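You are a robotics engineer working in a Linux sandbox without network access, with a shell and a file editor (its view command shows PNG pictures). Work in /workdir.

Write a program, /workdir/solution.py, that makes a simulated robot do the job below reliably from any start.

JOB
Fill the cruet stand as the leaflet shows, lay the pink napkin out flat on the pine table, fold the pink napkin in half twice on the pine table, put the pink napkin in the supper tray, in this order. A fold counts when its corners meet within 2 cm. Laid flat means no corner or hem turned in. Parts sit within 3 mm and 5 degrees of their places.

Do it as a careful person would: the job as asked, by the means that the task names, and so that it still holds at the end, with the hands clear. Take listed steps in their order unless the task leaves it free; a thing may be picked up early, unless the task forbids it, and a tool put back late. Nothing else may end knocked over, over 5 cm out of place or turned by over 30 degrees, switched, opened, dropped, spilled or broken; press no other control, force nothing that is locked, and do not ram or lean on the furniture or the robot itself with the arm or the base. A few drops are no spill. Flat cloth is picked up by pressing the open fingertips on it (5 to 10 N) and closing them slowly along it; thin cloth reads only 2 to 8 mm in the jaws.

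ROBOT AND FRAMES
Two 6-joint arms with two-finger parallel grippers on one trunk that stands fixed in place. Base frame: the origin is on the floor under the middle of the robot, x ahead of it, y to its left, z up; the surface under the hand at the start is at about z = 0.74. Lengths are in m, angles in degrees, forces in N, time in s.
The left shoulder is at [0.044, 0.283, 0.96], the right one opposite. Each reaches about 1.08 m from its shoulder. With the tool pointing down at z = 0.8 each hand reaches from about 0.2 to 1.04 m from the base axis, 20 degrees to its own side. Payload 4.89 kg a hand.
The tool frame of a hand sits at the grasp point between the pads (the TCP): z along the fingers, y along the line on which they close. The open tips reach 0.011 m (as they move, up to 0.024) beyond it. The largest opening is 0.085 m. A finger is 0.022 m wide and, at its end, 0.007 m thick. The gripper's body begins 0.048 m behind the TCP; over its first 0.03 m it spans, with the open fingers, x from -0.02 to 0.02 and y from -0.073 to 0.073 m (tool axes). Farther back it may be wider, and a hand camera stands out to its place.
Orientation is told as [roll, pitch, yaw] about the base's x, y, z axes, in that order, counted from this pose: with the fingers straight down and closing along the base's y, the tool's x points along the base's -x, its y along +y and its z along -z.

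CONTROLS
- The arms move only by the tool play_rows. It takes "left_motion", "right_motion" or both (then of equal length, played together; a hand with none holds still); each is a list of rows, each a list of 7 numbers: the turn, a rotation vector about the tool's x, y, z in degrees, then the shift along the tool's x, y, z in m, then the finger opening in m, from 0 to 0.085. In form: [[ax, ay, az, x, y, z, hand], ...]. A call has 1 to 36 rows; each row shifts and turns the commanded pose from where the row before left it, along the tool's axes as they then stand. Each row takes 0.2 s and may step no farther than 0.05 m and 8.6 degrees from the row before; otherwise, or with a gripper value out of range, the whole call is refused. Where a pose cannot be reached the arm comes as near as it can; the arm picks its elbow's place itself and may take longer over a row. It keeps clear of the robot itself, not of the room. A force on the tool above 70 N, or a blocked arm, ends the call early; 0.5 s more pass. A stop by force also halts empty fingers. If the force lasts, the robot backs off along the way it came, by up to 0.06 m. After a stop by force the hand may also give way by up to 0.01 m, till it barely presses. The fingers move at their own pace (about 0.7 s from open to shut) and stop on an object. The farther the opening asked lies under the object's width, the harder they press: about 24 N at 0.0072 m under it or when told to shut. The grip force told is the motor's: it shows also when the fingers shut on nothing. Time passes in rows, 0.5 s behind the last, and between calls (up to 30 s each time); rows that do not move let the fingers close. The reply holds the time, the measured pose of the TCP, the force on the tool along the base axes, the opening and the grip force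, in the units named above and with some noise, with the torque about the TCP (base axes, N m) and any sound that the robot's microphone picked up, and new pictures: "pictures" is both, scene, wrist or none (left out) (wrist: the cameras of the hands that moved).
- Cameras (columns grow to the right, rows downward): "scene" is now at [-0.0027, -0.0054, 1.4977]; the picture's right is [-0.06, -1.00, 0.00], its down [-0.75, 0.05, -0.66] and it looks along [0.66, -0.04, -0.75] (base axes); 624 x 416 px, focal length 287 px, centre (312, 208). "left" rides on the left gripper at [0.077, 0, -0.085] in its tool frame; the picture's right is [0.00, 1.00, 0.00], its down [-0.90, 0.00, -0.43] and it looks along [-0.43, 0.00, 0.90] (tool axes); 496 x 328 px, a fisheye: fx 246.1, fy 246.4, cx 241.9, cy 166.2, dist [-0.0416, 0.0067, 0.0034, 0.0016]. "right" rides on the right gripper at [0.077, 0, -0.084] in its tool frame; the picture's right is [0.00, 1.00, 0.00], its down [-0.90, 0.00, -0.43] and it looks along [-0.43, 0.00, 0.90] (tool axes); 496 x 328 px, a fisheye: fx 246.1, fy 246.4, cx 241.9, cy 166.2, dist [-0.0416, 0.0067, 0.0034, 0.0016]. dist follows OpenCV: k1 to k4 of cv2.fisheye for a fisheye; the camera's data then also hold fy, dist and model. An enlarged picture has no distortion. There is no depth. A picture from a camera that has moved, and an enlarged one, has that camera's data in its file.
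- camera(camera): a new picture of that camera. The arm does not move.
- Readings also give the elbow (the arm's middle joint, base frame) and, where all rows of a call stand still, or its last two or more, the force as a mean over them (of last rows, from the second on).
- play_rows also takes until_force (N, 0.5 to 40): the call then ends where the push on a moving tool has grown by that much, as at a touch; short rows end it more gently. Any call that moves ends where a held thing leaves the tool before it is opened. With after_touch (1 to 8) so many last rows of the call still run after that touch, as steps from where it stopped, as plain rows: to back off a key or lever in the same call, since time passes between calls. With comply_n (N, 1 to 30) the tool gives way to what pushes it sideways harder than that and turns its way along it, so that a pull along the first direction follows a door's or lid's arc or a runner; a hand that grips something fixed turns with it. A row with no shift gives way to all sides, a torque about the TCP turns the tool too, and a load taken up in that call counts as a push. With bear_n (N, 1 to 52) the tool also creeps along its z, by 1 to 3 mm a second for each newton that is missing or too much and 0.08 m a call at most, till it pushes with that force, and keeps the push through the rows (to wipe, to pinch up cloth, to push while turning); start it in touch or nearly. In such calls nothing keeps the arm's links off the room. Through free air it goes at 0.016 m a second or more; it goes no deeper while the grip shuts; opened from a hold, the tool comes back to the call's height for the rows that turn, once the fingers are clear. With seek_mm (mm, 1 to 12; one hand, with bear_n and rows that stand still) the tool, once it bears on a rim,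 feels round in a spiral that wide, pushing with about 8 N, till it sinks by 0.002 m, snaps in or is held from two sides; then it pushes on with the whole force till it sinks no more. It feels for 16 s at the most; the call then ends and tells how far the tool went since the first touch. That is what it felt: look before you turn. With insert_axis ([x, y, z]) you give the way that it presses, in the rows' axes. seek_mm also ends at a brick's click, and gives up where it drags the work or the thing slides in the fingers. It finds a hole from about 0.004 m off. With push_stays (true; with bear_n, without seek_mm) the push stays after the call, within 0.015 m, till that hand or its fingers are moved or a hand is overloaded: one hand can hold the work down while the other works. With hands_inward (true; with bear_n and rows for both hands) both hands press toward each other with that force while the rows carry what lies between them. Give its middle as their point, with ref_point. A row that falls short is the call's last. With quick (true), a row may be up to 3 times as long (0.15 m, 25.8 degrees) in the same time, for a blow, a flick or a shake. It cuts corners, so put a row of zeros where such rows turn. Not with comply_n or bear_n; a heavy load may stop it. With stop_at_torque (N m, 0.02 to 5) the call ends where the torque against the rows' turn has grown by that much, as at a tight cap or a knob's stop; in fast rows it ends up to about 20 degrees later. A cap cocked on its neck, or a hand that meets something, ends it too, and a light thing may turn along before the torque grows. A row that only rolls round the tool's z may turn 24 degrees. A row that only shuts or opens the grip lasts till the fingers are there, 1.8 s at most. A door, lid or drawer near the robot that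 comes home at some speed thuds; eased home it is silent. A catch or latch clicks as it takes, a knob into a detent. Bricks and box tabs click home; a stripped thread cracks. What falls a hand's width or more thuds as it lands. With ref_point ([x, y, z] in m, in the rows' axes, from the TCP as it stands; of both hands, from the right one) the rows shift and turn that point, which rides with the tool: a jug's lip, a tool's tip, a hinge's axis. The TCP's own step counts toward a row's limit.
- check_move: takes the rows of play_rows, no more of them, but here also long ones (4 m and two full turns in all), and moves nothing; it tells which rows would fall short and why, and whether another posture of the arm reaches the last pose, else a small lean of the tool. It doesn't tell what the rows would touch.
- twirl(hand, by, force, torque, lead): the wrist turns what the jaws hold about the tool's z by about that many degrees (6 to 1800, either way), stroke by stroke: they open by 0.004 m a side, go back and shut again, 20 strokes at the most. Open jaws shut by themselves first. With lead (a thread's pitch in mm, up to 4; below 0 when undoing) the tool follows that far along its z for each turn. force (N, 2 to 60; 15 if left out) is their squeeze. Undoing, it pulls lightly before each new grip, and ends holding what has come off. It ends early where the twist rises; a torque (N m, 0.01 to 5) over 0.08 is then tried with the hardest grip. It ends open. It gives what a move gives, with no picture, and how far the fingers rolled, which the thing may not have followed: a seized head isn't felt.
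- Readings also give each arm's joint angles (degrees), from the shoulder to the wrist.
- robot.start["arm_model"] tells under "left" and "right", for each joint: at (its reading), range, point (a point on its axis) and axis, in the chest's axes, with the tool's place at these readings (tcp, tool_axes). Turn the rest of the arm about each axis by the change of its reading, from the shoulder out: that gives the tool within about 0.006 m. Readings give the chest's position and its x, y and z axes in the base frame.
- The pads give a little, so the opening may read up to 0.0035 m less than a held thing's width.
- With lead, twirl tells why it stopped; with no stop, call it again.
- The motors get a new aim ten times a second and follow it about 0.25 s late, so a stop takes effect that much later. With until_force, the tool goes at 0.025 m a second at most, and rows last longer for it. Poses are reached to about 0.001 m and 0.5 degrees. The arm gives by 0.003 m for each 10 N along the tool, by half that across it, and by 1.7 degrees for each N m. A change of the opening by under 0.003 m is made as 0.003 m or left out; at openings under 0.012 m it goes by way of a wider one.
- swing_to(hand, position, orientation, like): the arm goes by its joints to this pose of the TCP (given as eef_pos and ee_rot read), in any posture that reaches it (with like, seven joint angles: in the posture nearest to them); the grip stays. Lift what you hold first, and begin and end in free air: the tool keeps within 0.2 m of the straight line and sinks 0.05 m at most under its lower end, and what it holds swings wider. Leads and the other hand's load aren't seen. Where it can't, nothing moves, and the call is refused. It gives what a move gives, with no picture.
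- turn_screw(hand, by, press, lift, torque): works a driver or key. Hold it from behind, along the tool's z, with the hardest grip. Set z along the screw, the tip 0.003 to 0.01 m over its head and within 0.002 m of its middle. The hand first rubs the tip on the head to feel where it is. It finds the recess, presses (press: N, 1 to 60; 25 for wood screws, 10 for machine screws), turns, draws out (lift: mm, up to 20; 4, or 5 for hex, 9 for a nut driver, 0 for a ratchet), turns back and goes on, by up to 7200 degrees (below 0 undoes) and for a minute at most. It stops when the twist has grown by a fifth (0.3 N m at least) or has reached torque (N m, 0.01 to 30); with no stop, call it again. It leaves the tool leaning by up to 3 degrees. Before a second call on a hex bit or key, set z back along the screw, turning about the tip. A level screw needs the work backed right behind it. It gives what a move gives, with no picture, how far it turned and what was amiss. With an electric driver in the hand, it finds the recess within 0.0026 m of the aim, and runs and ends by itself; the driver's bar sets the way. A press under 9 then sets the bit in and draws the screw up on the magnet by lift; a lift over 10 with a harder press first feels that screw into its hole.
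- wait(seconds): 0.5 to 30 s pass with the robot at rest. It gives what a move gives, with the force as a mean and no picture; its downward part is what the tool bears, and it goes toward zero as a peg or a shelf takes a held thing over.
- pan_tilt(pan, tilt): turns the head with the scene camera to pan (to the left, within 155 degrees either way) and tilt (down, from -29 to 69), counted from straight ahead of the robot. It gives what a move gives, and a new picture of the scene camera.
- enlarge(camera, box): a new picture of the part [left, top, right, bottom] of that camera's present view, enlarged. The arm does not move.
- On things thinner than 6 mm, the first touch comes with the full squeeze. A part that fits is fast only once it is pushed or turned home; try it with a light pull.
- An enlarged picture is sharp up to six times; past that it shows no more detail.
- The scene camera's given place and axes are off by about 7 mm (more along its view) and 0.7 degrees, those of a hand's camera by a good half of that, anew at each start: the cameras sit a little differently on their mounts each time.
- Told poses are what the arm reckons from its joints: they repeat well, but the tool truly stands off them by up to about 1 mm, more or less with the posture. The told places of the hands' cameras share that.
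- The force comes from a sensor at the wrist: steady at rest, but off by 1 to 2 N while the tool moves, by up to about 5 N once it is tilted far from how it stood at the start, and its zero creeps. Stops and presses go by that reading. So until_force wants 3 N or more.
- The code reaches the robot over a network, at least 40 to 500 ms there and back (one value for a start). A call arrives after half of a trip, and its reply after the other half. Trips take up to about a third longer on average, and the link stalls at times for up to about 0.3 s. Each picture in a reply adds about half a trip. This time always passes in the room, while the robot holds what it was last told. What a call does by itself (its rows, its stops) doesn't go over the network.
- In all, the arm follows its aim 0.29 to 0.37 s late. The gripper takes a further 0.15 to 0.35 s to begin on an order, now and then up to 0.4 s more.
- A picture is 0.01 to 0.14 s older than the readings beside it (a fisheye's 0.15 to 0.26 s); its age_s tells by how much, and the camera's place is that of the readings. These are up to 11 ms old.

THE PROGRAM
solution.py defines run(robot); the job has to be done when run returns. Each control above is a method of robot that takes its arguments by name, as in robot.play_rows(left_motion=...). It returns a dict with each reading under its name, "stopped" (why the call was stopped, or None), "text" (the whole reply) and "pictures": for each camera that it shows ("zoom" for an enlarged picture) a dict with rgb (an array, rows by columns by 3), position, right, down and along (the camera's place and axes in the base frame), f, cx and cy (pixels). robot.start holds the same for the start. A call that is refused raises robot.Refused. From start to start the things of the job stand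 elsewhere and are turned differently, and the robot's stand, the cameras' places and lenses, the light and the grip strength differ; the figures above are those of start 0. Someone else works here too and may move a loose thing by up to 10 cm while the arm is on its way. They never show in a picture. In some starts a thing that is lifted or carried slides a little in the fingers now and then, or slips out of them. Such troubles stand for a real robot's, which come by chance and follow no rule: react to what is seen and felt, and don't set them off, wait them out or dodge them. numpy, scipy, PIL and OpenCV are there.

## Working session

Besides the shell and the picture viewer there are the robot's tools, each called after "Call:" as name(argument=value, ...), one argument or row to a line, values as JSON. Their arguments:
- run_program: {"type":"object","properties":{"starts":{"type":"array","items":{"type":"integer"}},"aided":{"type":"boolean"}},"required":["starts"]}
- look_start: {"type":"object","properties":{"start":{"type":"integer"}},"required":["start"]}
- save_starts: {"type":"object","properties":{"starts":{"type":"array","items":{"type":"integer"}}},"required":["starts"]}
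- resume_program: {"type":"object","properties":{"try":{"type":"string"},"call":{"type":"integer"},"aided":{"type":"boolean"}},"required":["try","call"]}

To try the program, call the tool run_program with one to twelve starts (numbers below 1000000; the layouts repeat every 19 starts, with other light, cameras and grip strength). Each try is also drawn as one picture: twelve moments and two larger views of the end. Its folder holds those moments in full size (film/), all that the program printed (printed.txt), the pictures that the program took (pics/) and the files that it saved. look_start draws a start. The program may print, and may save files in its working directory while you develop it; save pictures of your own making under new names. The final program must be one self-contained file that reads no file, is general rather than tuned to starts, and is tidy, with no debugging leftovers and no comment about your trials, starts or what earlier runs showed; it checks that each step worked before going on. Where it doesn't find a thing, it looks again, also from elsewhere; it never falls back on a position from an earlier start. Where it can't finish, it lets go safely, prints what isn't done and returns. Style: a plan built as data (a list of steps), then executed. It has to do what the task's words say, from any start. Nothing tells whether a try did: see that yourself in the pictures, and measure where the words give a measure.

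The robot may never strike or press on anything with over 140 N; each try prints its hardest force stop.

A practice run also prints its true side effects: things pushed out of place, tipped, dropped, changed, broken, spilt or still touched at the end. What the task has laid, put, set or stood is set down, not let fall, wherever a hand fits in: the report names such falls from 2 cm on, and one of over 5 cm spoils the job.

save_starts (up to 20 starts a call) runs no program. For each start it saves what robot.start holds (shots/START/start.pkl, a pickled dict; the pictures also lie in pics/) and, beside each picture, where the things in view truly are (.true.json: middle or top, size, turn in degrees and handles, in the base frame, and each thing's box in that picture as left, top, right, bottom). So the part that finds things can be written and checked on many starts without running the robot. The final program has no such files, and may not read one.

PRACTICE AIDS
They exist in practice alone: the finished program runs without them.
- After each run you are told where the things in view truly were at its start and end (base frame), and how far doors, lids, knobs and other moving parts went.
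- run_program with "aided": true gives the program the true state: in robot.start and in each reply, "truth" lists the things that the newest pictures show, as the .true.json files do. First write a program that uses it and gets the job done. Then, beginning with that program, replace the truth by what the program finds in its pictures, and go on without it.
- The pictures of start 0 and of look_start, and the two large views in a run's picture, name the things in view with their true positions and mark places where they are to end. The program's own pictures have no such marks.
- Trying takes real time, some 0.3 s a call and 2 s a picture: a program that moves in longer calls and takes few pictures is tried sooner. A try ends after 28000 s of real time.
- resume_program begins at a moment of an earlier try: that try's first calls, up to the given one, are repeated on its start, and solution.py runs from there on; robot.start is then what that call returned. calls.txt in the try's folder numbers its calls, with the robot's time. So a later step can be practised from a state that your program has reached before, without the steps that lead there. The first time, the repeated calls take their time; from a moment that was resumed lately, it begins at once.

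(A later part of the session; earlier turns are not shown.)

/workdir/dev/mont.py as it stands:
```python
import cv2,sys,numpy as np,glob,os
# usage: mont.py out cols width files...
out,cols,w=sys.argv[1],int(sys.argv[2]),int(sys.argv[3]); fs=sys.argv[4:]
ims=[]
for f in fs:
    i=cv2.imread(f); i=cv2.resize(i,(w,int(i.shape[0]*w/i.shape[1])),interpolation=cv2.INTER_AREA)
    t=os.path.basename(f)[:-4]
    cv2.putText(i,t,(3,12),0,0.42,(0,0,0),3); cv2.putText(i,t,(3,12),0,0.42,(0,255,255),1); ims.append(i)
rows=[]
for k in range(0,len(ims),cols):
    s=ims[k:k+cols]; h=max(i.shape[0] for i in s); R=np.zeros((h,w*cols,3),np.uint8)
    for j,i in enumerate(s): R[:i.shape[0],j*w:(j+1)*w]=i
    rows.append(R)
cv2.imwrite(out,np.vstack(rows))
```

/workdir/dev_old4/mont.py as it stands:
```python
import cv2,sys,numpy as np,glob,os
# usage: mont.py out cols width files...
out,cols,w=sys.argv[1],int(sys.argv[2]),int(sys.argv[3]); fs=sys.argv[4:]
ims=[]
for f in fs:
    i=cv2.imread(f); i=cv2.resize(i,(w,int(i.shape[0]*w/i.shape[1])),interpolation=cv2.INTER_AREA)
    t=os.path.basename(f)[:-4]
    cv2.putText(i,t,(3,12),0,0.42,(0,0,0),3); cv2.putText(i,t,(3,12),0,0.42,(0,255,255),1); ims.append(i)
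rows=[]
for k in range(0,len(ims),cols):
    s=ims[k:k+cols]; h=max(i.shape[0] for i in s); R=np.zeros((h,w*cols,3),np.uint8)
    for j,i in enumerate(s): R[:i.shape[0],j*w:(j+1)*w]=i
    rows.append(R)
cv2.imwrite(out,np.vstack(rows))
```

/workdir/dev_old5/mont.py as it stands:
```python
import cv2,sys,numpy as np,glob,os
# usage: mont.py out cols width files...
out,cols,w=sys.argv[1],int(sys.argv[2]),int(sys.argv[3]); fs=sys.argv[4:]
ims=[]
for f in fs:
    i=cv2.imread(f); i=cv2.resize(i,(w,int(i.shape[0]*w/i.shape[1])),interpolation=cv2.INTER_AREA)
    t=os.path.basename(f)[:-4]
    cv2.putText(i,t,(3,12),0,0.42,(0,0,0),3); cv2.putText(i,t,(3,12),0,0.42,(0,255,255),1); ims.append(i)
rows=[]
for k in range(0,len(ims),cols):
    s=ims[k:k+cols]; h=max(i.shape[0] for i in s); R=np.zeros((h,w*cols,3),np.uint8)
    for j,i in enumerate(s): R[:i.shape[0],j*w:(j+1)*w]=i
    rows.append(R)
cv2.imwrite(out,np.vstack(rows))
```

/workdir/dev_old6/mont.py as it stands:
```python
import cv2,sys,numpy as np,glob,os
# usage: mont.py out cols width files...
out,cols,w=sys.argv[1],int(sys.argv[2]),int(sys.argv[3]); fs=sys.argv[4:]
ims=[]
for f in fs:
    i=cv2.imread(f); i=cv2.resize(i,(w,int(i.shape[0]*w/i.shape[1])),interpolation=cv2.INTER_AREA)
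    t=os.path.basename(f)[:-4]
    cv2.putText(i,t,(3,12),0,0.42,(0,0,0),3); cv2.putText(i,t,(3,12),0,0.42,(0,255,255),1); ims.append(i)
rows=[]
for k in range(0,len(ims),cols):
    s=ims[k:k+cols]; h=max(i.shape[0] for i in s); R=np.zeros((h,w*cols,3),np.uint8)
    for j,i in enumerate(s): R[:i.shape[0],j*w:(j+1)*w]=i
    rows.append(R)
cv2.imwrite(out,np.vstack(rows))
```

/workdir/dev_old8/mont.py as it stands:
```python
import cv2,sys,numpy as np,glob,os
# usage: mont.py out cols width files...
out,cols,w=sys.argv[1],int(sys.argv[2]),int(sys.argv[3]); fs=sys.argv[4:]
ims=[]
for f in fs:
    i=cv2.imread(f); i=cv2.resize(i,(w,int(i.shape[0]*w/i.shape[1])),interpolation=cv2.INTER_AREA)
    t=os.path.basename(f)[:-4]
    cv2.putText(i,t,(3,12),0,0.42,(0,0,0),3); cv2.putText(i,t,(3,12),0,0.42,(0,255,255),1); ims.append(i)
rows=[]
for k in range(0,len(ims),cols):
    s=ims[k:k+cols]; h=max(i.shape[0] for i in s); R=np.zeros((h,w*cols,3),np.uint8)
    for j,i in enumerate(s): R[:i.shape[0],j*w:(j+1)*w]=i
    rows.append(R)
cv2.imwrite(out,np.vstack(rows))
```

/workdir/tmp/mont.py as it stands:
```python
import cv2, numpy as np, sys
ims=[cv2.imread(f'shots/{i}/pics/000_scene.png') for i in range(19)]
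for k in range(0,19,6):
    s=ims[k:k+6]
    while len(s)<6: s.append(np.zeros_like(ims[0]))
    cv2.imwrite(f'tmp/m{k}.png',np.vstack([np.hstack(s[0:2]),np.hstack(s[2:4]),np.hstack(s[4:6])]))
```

```bash
cd /workdir && cat dev/p7*.py
```

```text
# ---------------------------------------------------------------- seeing the napkin

NAPKIN, STRIPE_WIDTH = 0.312, 0.018
CLOTH_CELL = 0.001

# inward: the unit vector that halves the corner; merit: over OPEN_CORNER for a true corner that lies open.
Corner = namedtuple("Corner", "tip inward merit")
OPEN_CORNER = 0.45


def meeting_point(first, second):
    """Where the straight lines through two sets of points cross."""
    normals = [np.linalg.svd(points - points.mean(0))[2][1] for points in (first, second)]
    if abs(np.linalg.det(normals)) < 0.3:
        return (first[0] + second[0]) / 2
    return np.linalg.solve(normals, [normal @ points.mean(0) for normal, points in zip(normals, (first, second))])


class Cloth:
    """The napkin from above: its patch on a fine map, its outline in steps of 1 mm, and its corners."""

    def __init__(self, view, grid, mask, pink):
        self.view, self.grid, self.mask, self.pink = view, grid, mask, pink
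        self.area = float(mask.sum()) * grid.cell ** 2
        self.centre = grid.xy[mask].mean(0)
        contour = max(cv2.findContours(mask.astype(np.uint8), cv2.RETR_EXTERNAL, cv2.CHAIN_APPROX_NONE)[0], key=len)
        points = ndimage.gaussian_filter1d(grid.places(contour[:, 0]), 1.5, axis=0, mode="wrap")
        if cv2.contourArea(points.astype(np.float32), oriented=True) < 0:
            points = points[::-1]
        points = np.vstack([points, points[:1]])
        length = np.append(0, np.cumsum(np.linalg.norm(np.diff(points, axis=0), axis=1)))
        self.outline = np.column_stack([np.interp(np.arange(0, length[-1], 0.001), length, column) for column in points.T])
        self.corners = self._find_corners()

    def _stretch(self, start, first, last):
        """The outline from so many to so many mm beyond a point of it; counter-clockwise if they are positive."""
        return self.outline[(start + np.arange(first, last, np.sign(last - first))) % len(self.outline)]

    def _angles(self, span):
        ahead, behind = (np.roll(self.outline, shift, 0) - self.outline for shift in (-span, span))
        return np.degrees(np.arctan2(behind[:, 1], behind[:, 0]) - np.arctan2(ahead[:, 1], ahead[:, 0])) % 360

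    def _stripe_match(self, index, way):
        """How well the outline on one side of a point shows a hem's first stripe."""
        hem = self._stretch(index, 0, 110 * way)
        along = way * (self._stretch(index, 3 * way, 113 * way) - self._stretch(index, -3 * way, 107 * way))
        inside = hem + 0.005 * along[:, ::-1] * [-1, 1] / np.linalg.norm(along, axis=1, keepdims=True)
        pink = sample(self.pink, self.grid.pixels(inside))
        return float(max(pink[start:start + 12].mean() for start in range(46, 68)) - 2 * pink[6:40].mean() - 0.5 * pink[90:].mean())

    def _find_corners(self):
        near, far = self._angles(12), self._angles(40)
        blunt = (2 * near + far) / 3
        corners = []
        for index in np.flatnonzero((blunt == ndimage.minimum_filter1d(blunt, 41, mode="wrap")) & (blunt < 135)):
            sides = [self._stretch(index, 4 * way, 22 * way) for way in (1, -1)]
            tip = meeting_point(*sides)
            tip = tip if distance(tip, self.outline[index]) < 0.004 else self.outline[index]
            inward = unit(sum(unit(side[-1] - tip) for side in sides))
            square = np.exp(-((near[index] - 93) / 35) ** 2 - ((far[index] - 86) / 35) ** 2)
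            stripes = np.mean([max(self._stripe_match(index, way), 0.0) for way in (1, -1)])
            corners.append(Corner(tip, inward, float(0.4 * square + 0.3 * stripes + 0.3 * square * stripes)))
        return sorted(corners, key=lambda corner: -corner.merit)

    def quad(self):
        """The corners of the four straight lines that fit the outline: near left, near right, far right, far left."""
        centre, size, angle = cv2.minAreaRect(self.outline.astype(np.float32))
        turns = round(angle / 90)
        box, half = Frame(np.array(centre), angle - 90 * turns), np.array(size[::-1] if turns % 2 else size) / 2
        x, y = (box.to_local(self.outline) / half).T
        sides = [self.outline[(outward > 0) & (np.abs(along) < 0.7)] for outward, along in ((y, x), (-x, y), (-y, x), (x, y))]
        if min(map(len, sides)) < 5:
            return np.roll(box.corners(half), -1, 0)
        return np.array([meeting_point(*pair) for pair in zip(sides, sides[1:] + sides[:1])])

    def sides(self):
        """The lengths of the quad's near, right, far and left side."""
        quad = self.quad()
        return np.linalg.norm(np.roll(quad, -1, 0) - quad, axis=1)

    def quad_corners(self):
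        return [Corner(tip, unit(unit(after - tip) + unit(before - tip)), 1.0)
                for before, tip, after in zip(*(np.roll(self.quad(), shift, 0) for shift in (1, 0, -1)))]

    def first_stripe(self, side):
        """How far in from this side of the quad (0 is the near one, 1 the right) the first stripe runs along it."""
        start, end, after, before = np.roll(self.quad(), -side, 0)
        depths = np.arange(0.035, 0.105, 0.001)
        points = np.linspace(start, end, 40)[:, None] + depths[:, None] * unit(after + before - start - end)
        return float(depths[ndimage.gaussian_filter1d(sample(self.pink, self.grid.pixels(points)).mean(0), 5).argmax()])

    def is_creased_near(self, tip):
        """Whether a dark line runs across this corner, as where the top layer's corner is turned in. The stripes do not count."""
        logs, _ = self.view.from_above(self.grid, 0.002, np.log(self.view.rgb + 8))
        shade = cv2.GaussianBlur(logs[..., 0] + (logs[..., 0] - logs[..., 1]) / 3, (0, 0), 1.0)
        near = morph(self.mask, cv2.MORPH_ERODE, 5) & (np.linalg.norm(self.grid.xy - tip, axis=-1) < 0.06)
        note("  crease", float(np.percentile(cv2.morphologyEx(shade, cv2.MORPH_BLACKHAT, disc(6))[near], 99)))
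        return np.percentile(cv2.morphologyEx(shade, cv2.MORPH_BLACKHAT, disc(6))[near], 99) > 0.14

    def stray(self):
        """How far each point of the outline lies from the quad."""
        polygon = self.quad().astype(np.float32)
        return np.abs([cv2.pointPolygonTest(polygon, tuple(point), True) for point in self.outline])

    def front(self, yaw):
        """The two points, left and right, that lie farthest apart with room for a finger on the side that looks against this yaw."""
        frame, lanes = Frame(self.centre, yaw), np.arange(-0.22, 0.22, 0.002)
        depth, across = frame.to_local(self.outline).T
        within = np.abs(across - lanes[:, None]) < 0.002
        near, far = np.where(within, depth, 1.0).min(1), np.where(within, depth, -1.0).max(1)
        leading = np.flatnonzero((ndimage.maximum_filter1d(near, 29) < depth.min() + 0.025) & (far - near > 0.065))
        return frame.to_base(np.column_stack([near, lanes])[leading[[-1, 0]]] if len(leading) else np.zeros((2, 2)))

    def area_beside(self, other):
        """How much of this patch lies well outside another."""
        covered = sample(morph(other.mask, cv2.MORPH_DILATE, 10).astype(np.float32), other.grid.pixels(self.grid.xy[self.mask]))
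        return float(np.sum(covered < 0.5)) * self.grid.cell ** 2

    def is_folded(self, times, play):
        """Whether the outline is that of the napkin laid flat and then folded in half so many times."""
        wanted = NAPKIN / np.array([(1, 1), (1, 2), (2, 2)][times] * 2)
        misfit = min(np.abs(np.roll(self.sides(), turn) - wanted - 0.002).max() for turn in (0, 1))
        turned_in = max(np.linalg.norm(self.outline - tip, axis=1).min() for tip in self.quad())
        note("  shape?", times, mm(self.sides()), mm(np.percentile(self.stray(), [88, 100])), mm(turned_in))
        if times:
            return misfit < play and np.percentile(self.stray(), 88) < 0.7 * play
        return misfit < play and self.stray().max() < play and turned_in < play


def look_at_napkin(scene, around, reach=0.24):
    """The napkin as the scene camera sees it past the arms, or None."""
    rig = scene.rig
    view = rig.close_up("scene", box_around(around, reach))
    sight = Sight([view])
    grid = Grid.around(around, reach + 0.04, CLOTH_CELL)
    solids = [solid for hand in HANDS for solid in rig.arm_solids(hand) + hand_solids(rig.pose(hand), 0.004)]
    solids += stand_contents(scene.stand, scene.seated) if scene.stand else []
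    hidden, _ = view.from_above(grid, 0.002, covered_by(view, solids))
    allowed = scene.is_open_table(grid.xy) | scene.is_open_table(grid.xy + [0.02, 0.0])
    mask = cloth_mask(sight, grid, 0.002, allowed & (hidden < 0.5))
    cloth = None if mask is None else Cloth(view, grid, mask, sight.map(grid, ["pink"], 0.002))
    show_cloth(view, cloth)
    return cloth


def cloth_in_close_view(view, wood, grid):
    """The cells that are bluer than the wood round them, which glare makes paler in places."""
    tint, seen = view.from_above(grid, 0.002, log_colours(cv2.GaussianBlur(view.rgb, (0, 0), 0.6)) - wood)
    blue = cv2.GaussianBlur(tint[..., 2], (0, 0), 1.5)
    low = np.clip(cv2.erode(blue, disc(9)), 0.0, 0.2)
    high = np.clip(cv2.dilate(blue, disc(9)), low + 0.18, 0.45)
    return seen & (tint[..., 2] > np.maximum((low + high) / 2, 0.17)) & (tint[..., 1] > -0.36)


def sight_corner(scene, hand, corner, reach):
    """The napkin's corner within reach of this one, as the hand's camera sees it now; or None."""
    view, grid = scene.rig.picture(hand), Grid.around(corner.tip, reach + 0.05, CLOTH_CELL)
    hidden, _ = view.from_above(grid, 0.002, covered_by(view, finger_solids(scene.rig.pose(hand))))
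    pale = cloth_in_close_view(view, scene.wood[hand], grid) & (hidden < 0.5) & scene.is_open_table(grid.xy)
    labels, count = ndimage.label(morph(pale, cv2.MORPH_OPEN, 1))
    inside = np.linalg.norm(grid.xy - corner.tip - 0.03 * corner.inward, axis=-1) < 0.03
    amounts = ndimage.sum(inside, labels, np.arange(1, count + 1)) * grid.cell ** 2
    if not count or amounts.max() < 0.0002:
        show_corner(view, grid, None, corner, None)
        return None
    patch = Cloth(view, grid, ndimage.binary_fill_holes(labels == 1 + amounts.argmax()), np.zeros(grid.shape, np.float32))
    fitting = [found for found in patch.corners if distance(found.tip, corner.tip) < reach and found.inward @ corner.inward > 0.7]
    found = min(fitting, key=lambda found: found.tip @ corner.inward + 0.3 * distance(found.tip, corner.tip), default=None)
    show_corner(view, grid, patch, corner, found)
    return found


def colours_along(view, frame, first, last, height):
    """The depths from first to last along the frame's first axis, in steps of half a mm, and the colours there."""
    lane = Grid((first, -0.01), (last, 0.01), 0.0005)
    return lane.xy[:, 0, 0], log_colours(sample(view.rgb, view.project(at_height(frame.to_base(lane.xy), height)))).mean(1)


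def stripe_ahead(view, frame, height):
    """How far ahead of the frame's middle, along its first axis, the view shows a stripe run across."""
    depths, colours = colours_along(view, frame, 0.005, 0.085, height)
    width = int(STRIPE_WIDTH / 0.0005)
    pattern = np.concatenate([-np.ones(width // 3), np.full(width, 2 / 3), -np.ones(width // 3)])
    return depths[np.correlate(colours[:, 1], pattern).argmax() + len(pattern) // 2]


def overhang_at(view, edge):
    """How far out from this frame on the table's edge the view shows the napkin end."""
    depths, colours = colours_along(view, edge, -0.035, -0.002, 0.0)
    return -depths[np.linalg.norm(ndimage.gaussian_filter1d(colours, 2, axis=0, order=1), axis=1).argmax()]
```

```bash
cd /workdir && cat dev/p8*.py
```

```text
# ---------------------------------------------------------------- taking hold of the napkin

PRESS_FORCE, EMPTY_JAWS = 8, 0.0008
PINCHES = ((0.046, 13), (0.052, 15), (0.058, 17))       # the opening and the press of each try at a corner
OVERHANG, BITE = 0.021, 0.025
HANG_HEIGHT, MOST_SWAY = 0.325, 15
MOST_CURL = 0.022


class Spoilt(Trouble):
    """The napkin does not lie as an earlier step should have left it."""


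def tips_at(xy, height, axes, opening=0.0):
    """The pose with the fingertips at this height over the table."""
    return Pose(at_height(xy, height) - axes[:, 2] * fingertip(opening), axes, opening)


def across_edge(hand, splay=0.0):
    """The axes with which the fingers close along x and the hand's camera is on the outside; splay tips the wrist outwards."""
    return turn_about([1, 0, 0], -splay * SIDE[hand]) @ tool_axes(-90 * SIDE[hand])


def posed(frame, place, height, axes, lean=0.0, opening=0.0):
    """The fingertips at this place of the frame, with axes that turn with it; lean tips the hand along its first axis."""
    return tips_at(frame.to_base(place), height, turn_about([0, 0, 1], frame.yaw) @ turn_about([0, 1, 0], lean) @ axes, opening)


def hem_frame(left, right):
    """The frame in the middle between two points, with its first axis away from one who has them to the left and right."""
    return Frame((left[:2] + right[:2]) / 2, heading(left - right) - 90)


def steepest_lean(scene, poses_at, leans):
    """The first of these leans at which the hands are in reach and clear of the things on the table."""
    posts = scene.posts(cloth=False)
    for lean in leans:
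        poses = {hand: pose._replace(opening=0.025) for hand, pose in poses_at(lean).items()}
        leaving = {hand: drawn_back(pose) for hand, pose in poses.items()}
        if all(reach_to_spare(hand, leaving[hand].position, pose.axes) > 0.006 and room_left(hand_points(pose), posts) > 0.008
               for hand, pose in poses.items()) and scene.rig.reaches([poses, leaving]):
            return lean
    return leans[-1]


def check_held(rig, hands):
    note("  held", [(hand, rig.width(hand)) for hand in hands])
    for hand in hands:
        if rig.width(hand) < EMPTY_JAWS:
            raise Trouble(f"the {hand} hand does not hold the napkin")


def pinch_pose(scene, hand, corner, outward, opening):
    """The pose just over a corner, the way round that leaves the most room, and the turn that then makes the corner point outward."""
    xy, turn = corner.tip + (0.016 + opening / 2) * corner.inward, wrap(heading(outward) - heading(-corner.inward))
    posts = scene.posts(cloth=False)
    other = scene.rig.aim[HANDS[hand == "left"]].position

    def merit(pose):
        twist = min(twist_to_spare(hand, xy, yaw_of(pose.axes) + part) for part in (0.0, turn))
        camera_away = pose.axes[:, 0] @ unit(pose.position - other)
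        return min(room_left(hand_points(pose), posts), 0.015) + 0.002 * camera_away + 0.001 * min(twist, 25)

    return max((tips_at(xy, 0.007, tool_axes(heading(corner.inward) + way), opening) for way in (90, -90)), key=merit), turn


def pinch(scene, hand, corner, outward):
    """Press the open fingertips on a corner and close them along it. Returns the axes that make the corner point outward."""
    rig = scene.rig
    for opening, force in PINCHES:
        scene.travel({hand: raised(pinch_pose(scene, hand, corner, outward, opening)[0], 0.09)})
        seen = sight_corner(scene, hand, corner, 0.03)
        if seen is None and corner.merit > OPEN_CORNER:
            raise Trouble("the napkin's corner is not where it was")
        corner = seen or corner
        pose, turn = pinch_pose(scene, hand, corner, outward, opening)
        rig.go({hand: [raised(pose, 0.06), pose]}, speed=0.12)
        rig.move({hand: [Pose()] * 6}, bear_n=force)
        start = rig.aim[hand].position
        closing = [Pose(start + np.append(corner.inward, 0) * (opening - gap) / 4, None, gap) for gap in np.linspace(opening, 0.007, 6)]
        rig.move({hand: closing}, rest=1, bear_n=force)
        rig.grip({hand: 0.0})
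        rig.persist({hand: [Pose(at_height(rig.aim[hand].position, 0.05))]}, speed=0.06)
        note("  pinch", hand, opening, rig.width(hand) * 1000)
        if rig.width(hand) > EMPTY_JAWS + 0.0004:
            return turn_about([0, 0, 1], turn) @ pose.axes
        rig.let_go([hand], 0.04)
    raise Trouble("the fingers got no hold of the napkin's corner")


def finger_poses(fingers, frame, height):
    """fingers gives each hand's place, axes and opening in the frame of a flat thing."""
    return {hand: posed(frame, place, height, axes, opening=opening) for hand, (place, axes, opening) in fingers.items()}


def slide(rig, fingers, start, goal, level):
    """Press the fingertips on the flat thing under them, whose top is at this level, and move it from one frame to another."""
    def poses(part, height):
        return finger_poses(fingers, start.towards(goal, part), level + height)

    rig.go(in_step([poses(0, 0.025)]), speed=0.12)
    if rig.move(in_step([poses(0, 0.009)]), until_force=8):
        raise Trouble("the fingertips met something in their way")
    rig.move({hand: [Pose()] * 6 for hand in fingers}, bear_n=PRESS_FORCE)
    sunk = {hand: rig.aim[hand].position[2] - pose.position[2] for hand, pose in poses(0, 0.0).items()}
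    way = max(distance(poses(0, 0)[hand].position, poses(1, 0)[hand].position) for hand in fingers)
    count = int(max(way / 0.012, abs(wrap(goal.yaw - start.yaw)) / 5, 2))
    rig.persist(in_step([{hand: raised(pose, sunk[hand]) for hand, pose in poses(part, 0.0).items()}
                         for part in np.arange(1, count + 1) / count]), speed=0.1, rest=1, bear_n=PRESS_FORCE)
    rig.persist(in_step([poses(1, 0.06)]))


def slide_napkin(scene, cloth, fingers, start, goal, marks=None, level=0.0):
    """Slide the napkin if it still lies as it was seen. marks are two pairs of a hand and a corner, by which the start is set right."""
    scene.travel(finger_poses(fingers, start, level + 0.07))
    if marks:
        seen = [sight_corner(scene, hand, corner, 0.02) for hand, corner in marks]
        moved = not any(seen)
        expected = hem_frame(*(corner.tip for _, corner in marks))
        found = hem_frame(*((sighted or corner).tip for sighted, (_, corner) in zip(seen, marks)))
        start = Frame(found.to_base(expected.to_local(start.centre)), start.yaw + found.yaw - expected.yaw)
    else:
        now = look_at_napkin(scene, cloth.centre)
        moved = now is not None and now.area_beside(cloth) > 0.002
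        note("  beside", now and now.area_beside(cloth))
    if moved:
        raise Trouble("the napkin is not where it was")
    slide(scene.rig, fingers, start, goal, level)


def slide_hem_over_edge(scene, cloth, hem, span, marks=None):
    """Slide the napkin, with the hands this far apart behind the hem, till that hangs over the table's edge."""
    fingers = {hand: ([0.04, span / 2 * SIDE[hand]], across_edge(hand), 0.0) for hand in HANDS}
    slide_napkin(scene, cloth, fingers, hem, Frame(scene.bed.to_base([-OVERHANG, 0.0]), scene.bed.yaw), marks)


class Scoop(namedtuple("Scoop", "edge places splay sway lean")):
    """How hands at their places along the table's edge get one finger under what hangs over it.

    splay tips the wrists apart, and sway tips them both away from the nearer shoulder.
    """

    def axes(self):
        return {hand: across_edge(hand, self.splay - self.sway * SIDE[hand] * np.sign(self.edge.centre[1])) for hand in self.places}

    def poses(self, depth, height, opening=WIDE_OPEN):
        """The hands with the outer fingertip so far in from the edge and so high."""
        inner = direction(-self.lean) * opening / 2
        return {hand: posed(self.edge, [depth + inner[0], self.places[hand]], height + inner[1], axes, self.lean, opening)
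                for hand, axes in self.axes().items()}

    def approach(self):
        """From above, round the hem and under it, as deep as the inner finger allows."""
        dip = WIDE_OPEN * np.sin(np.radians(self.lean)) + 0.0105
        return [self.poses(-0.025, 0.05), self.poses(-0.03, -0.01), self.poses(-0.022, dip), self.poses(-0.004, dip)]

    def closing(self):
        return [self.poses(-0.004, 0.002)] + [self.poses(0.002, 0.006, opening) for opening in np.linspace(WIDE_OPEN, 0.008, 9)]


def scoop(scene, places, leans=(-30,), inset=None):
    """Take what hangs over the table's edge by its two faces, and return the hands' axes.

    With an inset the hands take it so far in from its sides, as their cameras see those.
    """
    rig, bed = scene.rig, scene.bed
    splay = np.interp(places["left"] - places["right"], [0.12, 0.2], [9, 0]) if len(places) > 1 else 0
    tighter = Frame(bed.to_base([-0.005, 0.008 * np.sign(bed.centre[1])]), bed.yaw)
    ways = (Scoop(bed, places, splay, sway, lean) for lean in leans for sway in (0, 5, 10, MOST_SWAY))
    way = next((way for way in ways if rig.reaches(way._replace(edge=tighter).approach())), None)
    if way is None:
        raise Trouble("the hands cannot get under the table's edge")
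    scene.travel(way.approach()[0])
    for hand in places if inset else ():
        side = Corner(bed.to_base([0.0, places[hand] + inset * SIDE[hand]]), direction(bed.yaw - 45 * SIDE[hand]), 0.0)
        side = sight_corner(scene, hand, side, 0.02)
        if side is None:
            raise Trouble("the napkin does not hang over the table's edge")
        way = way._replace(places={**way.places, hand: bed.to_local(side.tip)[1] - inset * SIDE[hand]})
        overhang = overhang_at(rig.picture(hand), Frame(bed.to_base([0.0, way.places[hand]]), bed.yaw))
        note("  sticks out", overhang)
        if overhang < scene.least_overhang:
            scene.least_overhang -= 0.0015
            raise Spoilt("the hem droops too much for a finger to lift it")
    rig.go(in_step(way.approach()[1:-1]), speed=0.1)
    rig.go(in_step(way.approach()[-1:] + way.closing()), speed=0.05)
    rig.go(in_step([way.poses(0.002, 0.006, 0.0)]), rest=4)
    gauge(scene, f"scooped {way.lean} {way.sway}")
    check_held(rig, places)
    return way.axes()


def draw_onto_bed(scene, hands):
    """Bring what these hands hold aloft of the napkin down on the bed, so that the rest of it trails onto the table."""
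    rig = scene.rig
    middle = np.mean([rig.tips(hand) for hand in hands], 0)
    stations = [at_height(scene.bed.to_base([depth, 0.0]), height)
                for depth, height in ((-0.02, max(middle[2] - TABLE_Z, 0.13)), (-0.02, 0.13), (0.1, 0.07), (0.29, 0.03))]
    rig.move({hand: [Pose(rig.aim[hand].position + station - middle) for station in stations] for hand in hands}, speed=0.15)


# ---------------------------------------------------------------- the bed: the napkin's place at the table's near edge

BED_DEPTH, ROOM_WANTED = NAPKIN + 0.018, 0.024


def choose_bed(scene):
    """The stretch of the table's near edge with the most room for the napkin and the hands, and how much that is."""
    posts = scene.posts(cloth=False)
    sheet = box_corners(np.linspace(0, BED_DEPTH, 21), np.linspace(-NAPKIN / 2, NAPKIN / 2, 21), [0])[:, :2]
    places, axes = {hand: 0.125 * SIDE[hand] for hand in HANDS}, {hand: across_edge(hand) for hand in HANDS}
    options = []
    for across in np.arange(-0.2, 0.201, 0.01):
        bed = Frame(scene.table.to_base([-TABLE_HALF[0], scene.table.to_local([0.5, across])[1]]), scene.table.yaw)
        scooping = Scoop(bed, places, 0, MOST_SWAY, -30).approach()
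        if all(reach_to_spare(hand, pose.position, pose.axes) > 0.033 for poses in scooping for hand, pose in poses.items()):
            laying = [posed(bed, [BED_DEPTH - BITE, places[hand]], 0.016, axes[hand], 20, 0.025) for hand in HANDS]
            room = room_left(np.vstack([at_height(bed.to_base(sheet), 0.0), *map(hand_points, laying)]), posts)
            options.append((min(room, 0.04) + 0.2 * room - 0.08 * abs(across), room, bed))
    if not options:
        raise Trouble("the table's near edge is out of reach")
    _, room, bed = max(options, key=lambda option: option[0])
    return bed, room


def tray_hand(scene):
    return HANDS[int(scene.tray.centre[1] < 0)]


def tray_has_moved(scene):
    """Look at the tray once more, past the arm that is over it."""
    known = scene.tray
    sight = Sight([scene.rig.close_up("scene", box_around(known.centre, 0.28))])
    scene.tray = find_tray(sight, Grid.around(known.centre, 0.32, 0.004), known) or known
    return scene.tray is not known


def shift_tray(scene, goal):
    """Slide the empty tray to this frame with the fingertips on its floor."""
    start, fingers = scene.tray, {tray_hand(scene): ([0.0, 0.0], tool_axes(), 0.07)}
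    scene.travel(finger_poses(fingers, start, 0.08))
    if tray_has_moved(scene):
        raise Trouble("the tray is not where it was")
    scene.tray_home = scene.tray_home or start
    slide(scene.rig, fingers, start, Frame(goal.centre, start.yaw + wrap(goal.yaw - start.yaw, 180)), TRAY_FLOOR)
    scene.look_over("stand", "tray")
    note("  tray slid", scene.tray, goal)
    if not scene.tray.is_near(goal, 0.025, 12, 180):
        raise Trouble("the tray has not followed the fingers")


def make_room(scene):
    """Choose the bed; where the tray leaves too little room for it, slide the tray aside for the time being."""
    scene.look_over("stand", "tray")
    tray, aside = scene.tray, SIDE[tray_hand(scene)] * left_of(direction(scene.table.yaw))
    options = []
    for shift in (0.0, 0.06, 0.09, 0.12):
        scene.tray = Frame(tray.centre + shift * aside, tray.yaw)
        if not shift or scene.is_open_table(scene.tray.corners(TRAY_HALF)).all():
            bed, room = choose_bed(scene)
            options.append((min(room, ROOM_WANTED) - 0.05 * shift - 0.003 * (shift > 0), bed, scene.tray))
    _, scene.bed, goal = max(options, key=lambda option: option[0])
    note("  bed", scene.bed, goal.centre - tray.centre)
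    scene.tray = tray
    if distance(goal.centre, tray.centre) > 0:
        shift_tray(scene, goal)


def put_tray_back(scene):
    if scene.tray_home:
        scene.look_over("stand", "tray")
        shift_tray(scene, scene.tray_home)
        scene.tray_home = None


def see_napkin(scene):
    """Take the hands aside and look for the napkin on its bed, else all over the table."""
    aside = {hand: Pose(at_height(scene.bed.to_base([0.08, 0.38 * SIDE[hand]]), 0.22), tool_axes(-45 * SIDE[hand])) for hand in HANDS}
    scene.lift_hands(HANDS)
    scene.travel({hand: scene.rig.off_the_wall(hand, pose) for hand, pose in aside.items()})
    around = scene.bed.to_base([NAPKIN / 2, 0.0])
    cloth = look_at_napkin(scene, around)
    if cloth is None or np.abs(cloth.outline - around).max() > 0.23:
        scene.look_over("stand", "tray", "napkin")
        cloth = look_at_napkin(scene, scene.cloth.mean(0))
    if cloth is None:
        raise Trouble("the napkin is not in sight")
    return cloth

< truncated lines 292-356 >
...0] - 0.03)

    def leaves_way_free(goal):
        return room(goal) > 0 and rig.reaches([{first: tips_at(goal, 0.035, axes[first]), second: pose} for pose in arrival])

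    next_pinch, _ = pinch_pose(scene, second, corners[second], outwards[second], PINCHES[0][0])
    arrival = scene.routes({second: raised(next_pinch, 0.09)})[second] + [next_pinch]
    goals = sorted((corners[second].tip + max(HANDS_APART, np.linalg.norm(apart) - 0.04) * direction(outward + turn)
                    for turn in (0, 15, -15, 30, -30, 45, -45, 60, -60)), key=lambda goal: -room(goal))
    goal = next(filter(leaves_way_free, goals), goals[0])
    note("  first hand to", goal, [distance(goal, other) for other in goals].index(0.0), room(goal))
    rig.go({first: [tips_at(goal, 0.035, axes[first])]}, speed=0.1)
    check_held(rig, [first])
    cloth = look_at_napkin(scene, cloth.centre, 0.22)
    others = [corner for corner in (cloth.corners if cloth else []) if distance(corner.tip + 0.03 * corner.inward, goal) > 0.15]
    corner = max(others, default=corners[second], key=lambda corner: corner.merit - 8 * distance(corner.tip, corners[second].tip))
    axes[second] = pinch(scene, second, corner, outwards[second])
    return axes


def hang_and_sweep(scene, axes, leans, opening):
    """Lift the napkin by two corners, draw the hem taut, and pull it onto the bed over the table's edge, which smooths it."""
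    rig, bed = scene.rig, scene.bed
    tips = [rig.tips(hand) for hand in HANDS]
    hem = hem_frame(*tips)
    span = np.clip(distance(*tips) - 0.01, min(distance(*tips), 0.17), NAPKIN - 0.08)
    depth = float(np.clip(bed.to_local(hem.centre)[0], 0.04, 0.2))

    def poses(depth, height, lean=0.0):
        return {hand: posed(bed, [depth, span / 2 * SIDE[hand]], height, axes[hand], lean) for hand in HANDS}

    halfway = hem.towards(Frame(bed.to_base([depth, 0.0]), bed.yaw), 0.5)
    turning = {hand: tips_at(halfway.to_base([0.0, span / 2 * SIDE[hand]]), 0.1, halfway_between(rig.aim[hand].axes, pose.axes))
               for hand, pose in poses(depth, 0.16).items()}
    rig.go(in_step([turning, poses(depth, 0.16), poses(0.06, HANG_HEIGHT)]), speed=0.18)
    check_held(rig, HANDS)
    span = NAPKIN
    rig.move(in_step([poses(0.06, HANG_HEIGHT)]), speed=0.01, until_force=3)
    span = distance(*map(rig.tips, HANDS)) - 0.005
    note("  taut", span)
    check_held(rig, HANDS)
    end = BED_DEPTH - BITE
    lean = steepest_lean(scene, lambda lean: poses(end, 0.016, lean), leans)
    rig.go(in_step([poses(0.06, HANG_HEIGHT), poses(-0.02, HANG_HEIGHT), poses(-0.02, 0.13)]), speed=0.18)
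    rig.go(in_step([poses(0.05, 0.085), poses(0.13, 0.05, lean / 2), poses(end - 0.03, 0.03, lean), poses(end, 0.016, lean)]), speed=0.12)
    check_held(rig, HANDS)
    note("  lean", lean)
    rig.let_go(HANDS, opening)


def widest_front(scene, cloth):
    """The frame in the middle of the near side's widest stretch that two hands can take, and the span of that."""
    fronts = [cloth.front(scene.bed.yaw + turn) for turn in sorted(range(-50, 51, 5), key=abs)]
    front = max(fronts, key=lambda front: distance(*front) * (0.85 + 0.15 * direction(hem_frame(*front).yaw)[0]))
    return hem_frame(*front), min(distance(*front), NAPKIN - 0.056)


def spread_by_front(scene, cloth, hem, span):
    slide_hem_over_edge(scene, cloth, hem, span - 0.012)
    hang_and_sweep(scene, scoop(scene, {hand: span / 2 * SIDE[hand] for hand in HANDS}), (40, 30, 20, 10), 0.02)


def spread_by_corners(scene, cloth, choice):
    pairs = sorted(itertools.permutations(corners_on_table(scene, cloth), 2), key=lambda pair: -pair_merit(cloth, *pair))
    note("  pair", pairs[choice % len(pairs)])
    hang_and_sweep(scene, pinch_pair(scene, cloth, *pairs[choice % len(pairs)]), (20, 10, 0), 0.05)


def shake_out(scene, cloth, choice):
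    """Lift the napkin by the tip of a fold alone, so that its layers fall apart, and lay it down again."""
    rig = scene.rig
    corners = sorted(corners_on_table(scene, cloth), key=lambda corner: corner.merit + corner.inward @ unit(corner.tip - cloth.centre))
    corner = corners[choice % len(corners)]
    hand = HANDS[int(scene.bed.to_local(corner.tip)[1] < 0)]
    axes = pinch(scene, hand, corner, direction(scene.bed.yaw))
    rig.go({hand: [tips_at(cloth.centre, 0.2, axes), tips_at(scene.bed.to_base([0.06, 0.0]), 0.38, axes)]}, speed=0.18, rest=5)
    check_held(rig, [hand])
    draw_onto_bed(scene, [hand])
    rig.let_go([hand], 0.05)


def spread_once(scene, cloth):
    """One round: by the near side if that lies open enough, else by two corners. What has failed or brought no gain is varied."""
    share, (hem, span) = cloth.area / NAPKIN ** 2, widest_front(scene, cloth)
    stuck, misses = share < scene.share_to_beat, scene.misses
    note("  front", hem, span, share, stuck, misses)
    scene.misses += 1
    if stuck and share < LAYERED:
        shake_out(scene, cloth, misses // 2)
        scene.share_to_beat = 0.0
    elif not stuck and span > (0.15 if share > 0.55 else 0.235) and misses % 3 < 2:
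        spread_by_front(scene, cloth, hem, span)
        scene.share_to_beat = min(share + 0.02, NEARLY_FLAT)
    else:
        spread_by_corners(scene, cloth, misses // 3)
        scene.share_to_beat = min(share + 0.02, LAYERED)
    scene.misses, scene.hem_tried = 0, False


def spread_napkin(scene):
    """Spread the napkin round by round. A slight curl of a corner passes only once more rounds have not taken it out.

    A round also brings the far hem to the front, so one is made after a fold from the near hem has failed.
    """
    play = 0.014
    for _ in range(9):
        cloth = find_napkin(scene)
        if cloth.is_folded(0, play) and not scene.hem_tried:
            return
        if cloth.is_folded(0, MOST_CURL):
            play = min(play + 0.003, MOST_CURL)
        spread_once(scene, cloth)
    raise Trouble("the napkin does not lie flat")


# ---------------------------------------------------------------- folding

PULL_BACK, MEETING, SPRING_BACK, MOST_BITE = 0.05, 0.009, 0.002, 0.039

# How the held end comes down on the other: how far short of its goal, how high, and what share of the last lean.
DESCENT = ((0.13, 0.12, 0.35), (0.063, 0.08, 0.8), (0.026, 0.04, 1.0))


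def bite_of(scene, hand, stripe, layers):
    """How much of the napkin's end the fingers have taken, told by how far ahead of them its first stripe lies."""
    fingertips = Frame(scene.rig.tips(hand)[:2], scene.bed.yaw)
    return stripe - stripe_ahead(scene.rig.picture(hand), fingertips, 0.0025 * layers)


def fold_over(scene, width, lengths, stripe, layers):
    """Take the end that hangs over the edge and lay it on the far one.

    lengths are those of the left and right side; stripe is how far from that end the first stripe runs.
    """
    rig, bed = scene.rig, scene.bed
    inset = 0.032 if layers == 1 else 0.018
    scene.share_to_beat, scene.hem_tried = LAYERED, True
    axes = scoop(scene, {hand: (width / 2 - inset) * SIDE[hand] for hand in HANDS}, inset=inset)
    bites = np.array([bite_of(scene, hand, stripe, layers) for hand in HANDS])
    note("  bites", bites, stripe)
    if bites.max() > MOST_BITE or max(map(rig.width, HANDS)) > 0.0023 + 0.0004 * layers:
        raise Spoilt("the napkin's end is doubled in the fingers")
    bites = np.maximum(bites, 0.015)
    across = np.array([bed.to_local(rig.tips(hand))[1] for hand in HANDS])
    outwards = inset * np.array([SIDE[hand] for hand in HANDS])
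    far = np.column_stack([np.array(lengths) - bites - PULL_BACK, across + outwards])

    def poses(depths, height, lean, shift=0.0):
        return {hand: posed(bed, [depth, place + shift], height, axes[hand], lean) for hand, depth, place in zip(HANDS, depths, across)}

    def over_goal(short, height, lean):
        return poses(far[:, 0] - bites + SPRING_BACK - short, height, lean, np.mean(far[:, 1] - outwards - across))

    def far_corners():
        check_held(rig, HANDS)
        expected = [Corner(bed.to_base(place), -direction(bed.yaw + 45 * SIDE[hand]), 0.0) for hand, place in zip(HANDS, far)]
        return np.array([bed.to_local((sight_corner(scene, hand, corner, 0.03) or corner).tip) for hand, corner in zip(HANDS, expected)])

    lean = steepest_lean(scene, lambda lean: over_goal(-0.01, 0.016, lean), (45, 38, 30, 20))
    rig.go(in_step([poses([-PULL_BACK] * 2, 0.03, 0), poses([0.0] * 2, 0.075, 0)]), speed=0.1)
    lead = np.zeros(2)
    for last_landing in (False, True):
        short, height, share = DESCENT[0]
        rig.go(in_step([over_goal(short, height, share * lean)]), speed=0.1, rest=2)
        far = far_corners()
        rig.go(in_step([over_goal(short - lead, height, share * lean) for short, height, share in DESCENT[1:]]
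                       + [over_goal(0.0, 0.016, lean)]), speed=0.08, rest=2)
        gaps = np.maximum(far_corners()[:, 0] - far[:, 0], 0.0)
        note("  lean", lean, "gaps", gaps)
        gauge(scene, "landed")
        if last_landing or gaps.max() < MEETING:
            break
        lead += np.maximum(gaps - 0.001, 0.0)
        far[:, 0] += gaps
        rig.go(in_step([over_goal(short, height, share * lean) for short, height, share in DESCENT[:0:-1]]), speed=0.1)
    rig.let_go(HANDS, 0.016 + 0.004 * layers)
    cloth = check_folded(find_napkin(scene), layers)
    note("  top stripe", cloth.first_stripe(2), stripe, mm(cloth.sides()), cloth.sides()[1::2].sum() - np.mean(lengths))
    if max(cloth.sides()[1::2].sum() - np.mean(lengths), abs(cloth.first_stripe(2) - stripe)) > 0.02:
        raise Spoilt("the corners of the fold do not meet")
    if any(map(cloth.is_creased_near, cloth.quad()[2:])):
        raise Spoilt("a corner of the fold is turned in")


def first_fold(scene):
    cloth = check_folded(find_napkin(scene), 0)
    width, right, _, left = cloth.sides()
    corners = cloth.quad_corners()[:2]
    slide_hem_over_edge(scene, cloth, hem_frame(*(corner.tip for corner in corners)), width - 0.07, list(zip(HANDS, corners)))
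    fold_over(scene, width, (left, right), cloth.first_stripe(0), 1)


def second_fold(scene):
    """Turn the folded napkin till one end hangs over the edge, and fold that end over."""
    bed, cloth = scene.bed, check_folded(find_napkin(scene), 1)
    corners, tips, sides = cloth.quad_corners(), cloth.quad(), cloth.sides()
    half = max(sides[0] + sides[2], sides[1] + sides[3]) / 4
    if sides[0] > sides[1]:
        near, far = HANDS if bed.centre[1] > 0 else HANDS[::-1]
        along, stripe = SIDE[near] * (tips[1] + tips[2] - tips[0] - tips[3]), cloth.first_stripe(2 + SIDE[near])
        marks = list(zip(HANDS, corners[:2]))
        scene.open_way = direction(bed.yaw + 45 * SIDE[near])
    else:
        near, far = HANDS
        along, stripe = tips[2] + tips[3] - tips[0] - tips[1], cloth.first_stripe(0)
        marks = [(near, corners[0]), (far, corners[2])]
    fingers = {near: ([0.04 - half, 0.0], tool_axes(0), 0.0), far: ([half - 0.04, 0.0], tool_axes(90 * SIDE[near]), 0.0)}
    slide_napkin(scene, cloth, fingers, Frame(tips.mean(0), heading(along)), Frame(bed.to_base([half - OVERHANG, 0.0]), bed.yaw), marks)
    gauge(scene, "turned")
    fold_over(scene, NAPKIN / 2, (2 * half, 2 * half), stripe, 2)


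# ---------------------------------------------------------------- into the tray

CORNER_OVERHANG = 0.026

# How the napkin is laid down while it hangs from its open corner: the fingertips' place along
# the tray's diagonal, their height over its floor, and the hand's lean.
LAYING = ((0.15, 0.225, 0), (0.11, 0.18, -10), (0.04, 0.115, -25), (-0.03, 0.055, -40), (-0.075, 0.016, -40))


def turn_corner_to_edge(scene):
    """Slide the folded napkin till its four corners hang over the edge together. Returns their place along the edge."""
    bed, hand, cloth = scene.bed, tray_hand(scene), check_folded(see_napkin(scene), 2)
    if scene.tray.holds(cloth.outline, TRAY_HALF).any():
        raise Spoilt("the napkin lies on the tray's rim")
    centre, tip = cloth.quad().mean(0), max(cloth.quad(), key=scene.open_way.dot)
    half = distance(centre, tip)
    posts = np.vstack([scene.posts(cloth=False), tray_posts(scene.tray_home or scene.tray)])

    def room(across):
        berth = ring(at_height(bed.to_base([half - CORNER_OVERHANG, across]), 0.0), half, np.arange(-90, 91, 10))[0]
        return min(room_left(berth, posts), 0.03) + 0.01 * across * SIDE[hand]

    start = Frame(centre, heading(centre - tip))
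    across = max(SIDE[hand] * np.arange(-0.1, 0.041, 0.01), key=room)
    goal = Frame(bed.to_base([half - CORNER_OVERHANG, across]), bed.yaw)
    depth, place = bed.to_local(tip)
    note("  corner", depth, place, across, room(across))
    if abs(depth + CORNER_OVERHANG) < 0.006 and start.is_near(goal, 0.03, 12):
        return place
    slide_napkin(scene, cloth, {hand: ([0.0, 0.0], tool_axes(-45 * np.sign(start.yaw)), WIDE_OPEN)}, start, goal, level=0.004)
    scene.open_way = -direction(bed.yaw)
    gauge(scene, "slid")
    return across


def laying_path(scene, hand, axes):
    """The poses that lay the hanging napkin square into the tray, along the diagonal that the arm reaches best."""
    posts = scene.posts(cloth=False)

    def path(turn, least_lean):
        diagonal = Frame(scene.tray.centre, wrap(scene.tray.yaw, 90) + turn)
        return [posed(diagonal, [along, 0.0], TRAY_FLOOR + height, axes, min(lean, least_lean)) for along, height, lean in LAYING]

    def merit(poses):
        return min(0.008, *(min(reach_to_spare(hand, pose.position, pose.axes), room_left(hand_points(pose), posts)) for pose in poses))

    return max((path(turn * SIDE[hand], least_lean) for least_lean in (0, -12, -25) for turn in (45, -45)), key=merit)


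def lies_in_tray(scene):
    scene.look_over("stand", "tray")
    cloth = look_at_napkin(scene, scene.tray.centre)
    note("  in tray", cloth and (mm(scene.tray.to_local(cloth.centre)), mm(TRAY_HALF - np.abs(scene.tray.to_local(cloth.outline)).max(0))))
    return cloth is not None and cloth.is_folded(2, 0.024) and scene.tray.holds(cloth.outline, TRAY_HALF + 0.005).all()


def put_in_tray(scene):
    """Take the folded napkin by all four corners, and lay it into the tray."""
    if lies_in_tray(scene):
        return
    rig, bed, hand = scene.rig, scene.bed, tray_hand(scene)
    place = turn_corner_to_edge(scene)
    axes = scoop(scene, {hand: place}, leans=(-40, -35, -30))[hand]
    rig.go({hand: [posed(bed, [0.0, place], 0.06, axes, -20), posed(bed, [0.08, place], 0.23, axes)]}, speed=0.12)
    for _ in range(3):
        check_held(rig, [hand])
        path = laying_path(scene, hand, axes)
        rig.go({hand: path[:1]}, speed=0.15, rest=3)
        if not tray_has_moved(scene):
            break
    check_held(rig, [hand])
    gauge(scene, "hanging")
    rig.go({hand: path[1:]}, speed=0.07, rest=1)
    gauge(scene, "laid")
    rig.let_go([hand], 0.028)
    if not lies_in_tray(scene):
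        raise Spoilt("the napkin does not lie folded in the tray")
```

```bash
cd /workdir && cat dev/p9*.py; P=runs/069_start219/pics; python3 dev/mont.py tmp/m.png 3 500 $P/209_zoom.png $P/212_zoom.png $P/215_left.png $P/269_left.png $P/278_zoom.png $P/280_right.png
```

```text
# ---------------------------------------------------------------- the plan

# A step raises Trouble unless it sees that it has worked. It is then tried again; if the napkin is Spoilt, from FRESH_START on.
Step = namedtuple("Step", "words action arguments", defaults=((),))

FRESH_START = Step("make room for the napkin", make_room)
PLAN = [
    Step("look over the table", survey),
    *(Step(f"set the {name} in its place in the cruet stand", seat_part, (name,)) for name in PARTS),
    FRESH_START,
    Step("lay the napkin out flat", spread_napkin),
    Step("fold the napkin in half", first_fold),
    Step("fold the napkin in half again", second_fold),
    Step("turn the napkin's open corner to the table's edge", turn_corner_to_edge),
    Step("put the tray back, if it was moved aside", put_tray_back),
    Step("put the napkin in the tray", put_in_tray),
]
TRIES = 8
UNREADABLE = (ValueError, IndexError, cv2.error)        # what a picture may raise that shows nothing of use


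def free_hands(scene):
    """Set down what the hands hold, and take them out of the way."""
    rig = scene.rig
    rig.take_bearings(HANDS)
    rig.draw_apart()
    shut = [hand for hand in HANDS if rig.aim[hand].opening == 0]
    if scene.hold and scene.hold.lasts(rig):
        set_on_table(scene)
    elif shut:
        if scene.bed and any(rig.width(hand) > EMPTY_JAWS and rig.tips(hand)[2] > TABLE_Z + 0.05 for hand in shut):
            draw_onto_bed(scene, shut)
        rig.let_go(shut, min(max(map(rig.width, shut)) + 0.025, WIDE_OPEN))
    scene.hold = None
    scene.park()


def carry_out(scene, plan):
    """Execute the steps in their order. Returns those that are not done."""
    index, failures, troubled = 0, Counter(), False
    while index < len(plan) and max(failures.values(), default=0) < TRIES:
        step = plan[index]
        note("STEP", step.words)
        try:
            if troubled:
                free_hands(scene)
            if troubled and index:
                scene.look_over("stand", "tray")
            step.action(scene, *step.arguments)
            index, troubled = index + 1, False
        except (Trouble, scene.rig.robot.Refused, *UNREADABLE) as trouble:
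            print(f"Could not {step.words}: {trouble}.")
            failures[step.words] += 1
            index, troubled = plan.index(FRESH_START) if isinstance(trouble, Spoilt) else index, True
    return plan[index:]


def run(robot):
    scene = Scene(Rig(robot))
    undone = carry_out(scene, PLAN)
    for tidy_up in (free_hands, put_tray_back):
        try:
            tidy_up(scene)
        except (Trouble, robot.Refused, *UNREADABLE) as trouble:
            print(f"Could not tidy up: {trouble}.")
    print("Not done: " + "; ".join(step.words for step in undone) + "." if undone else "The job is done.")
```

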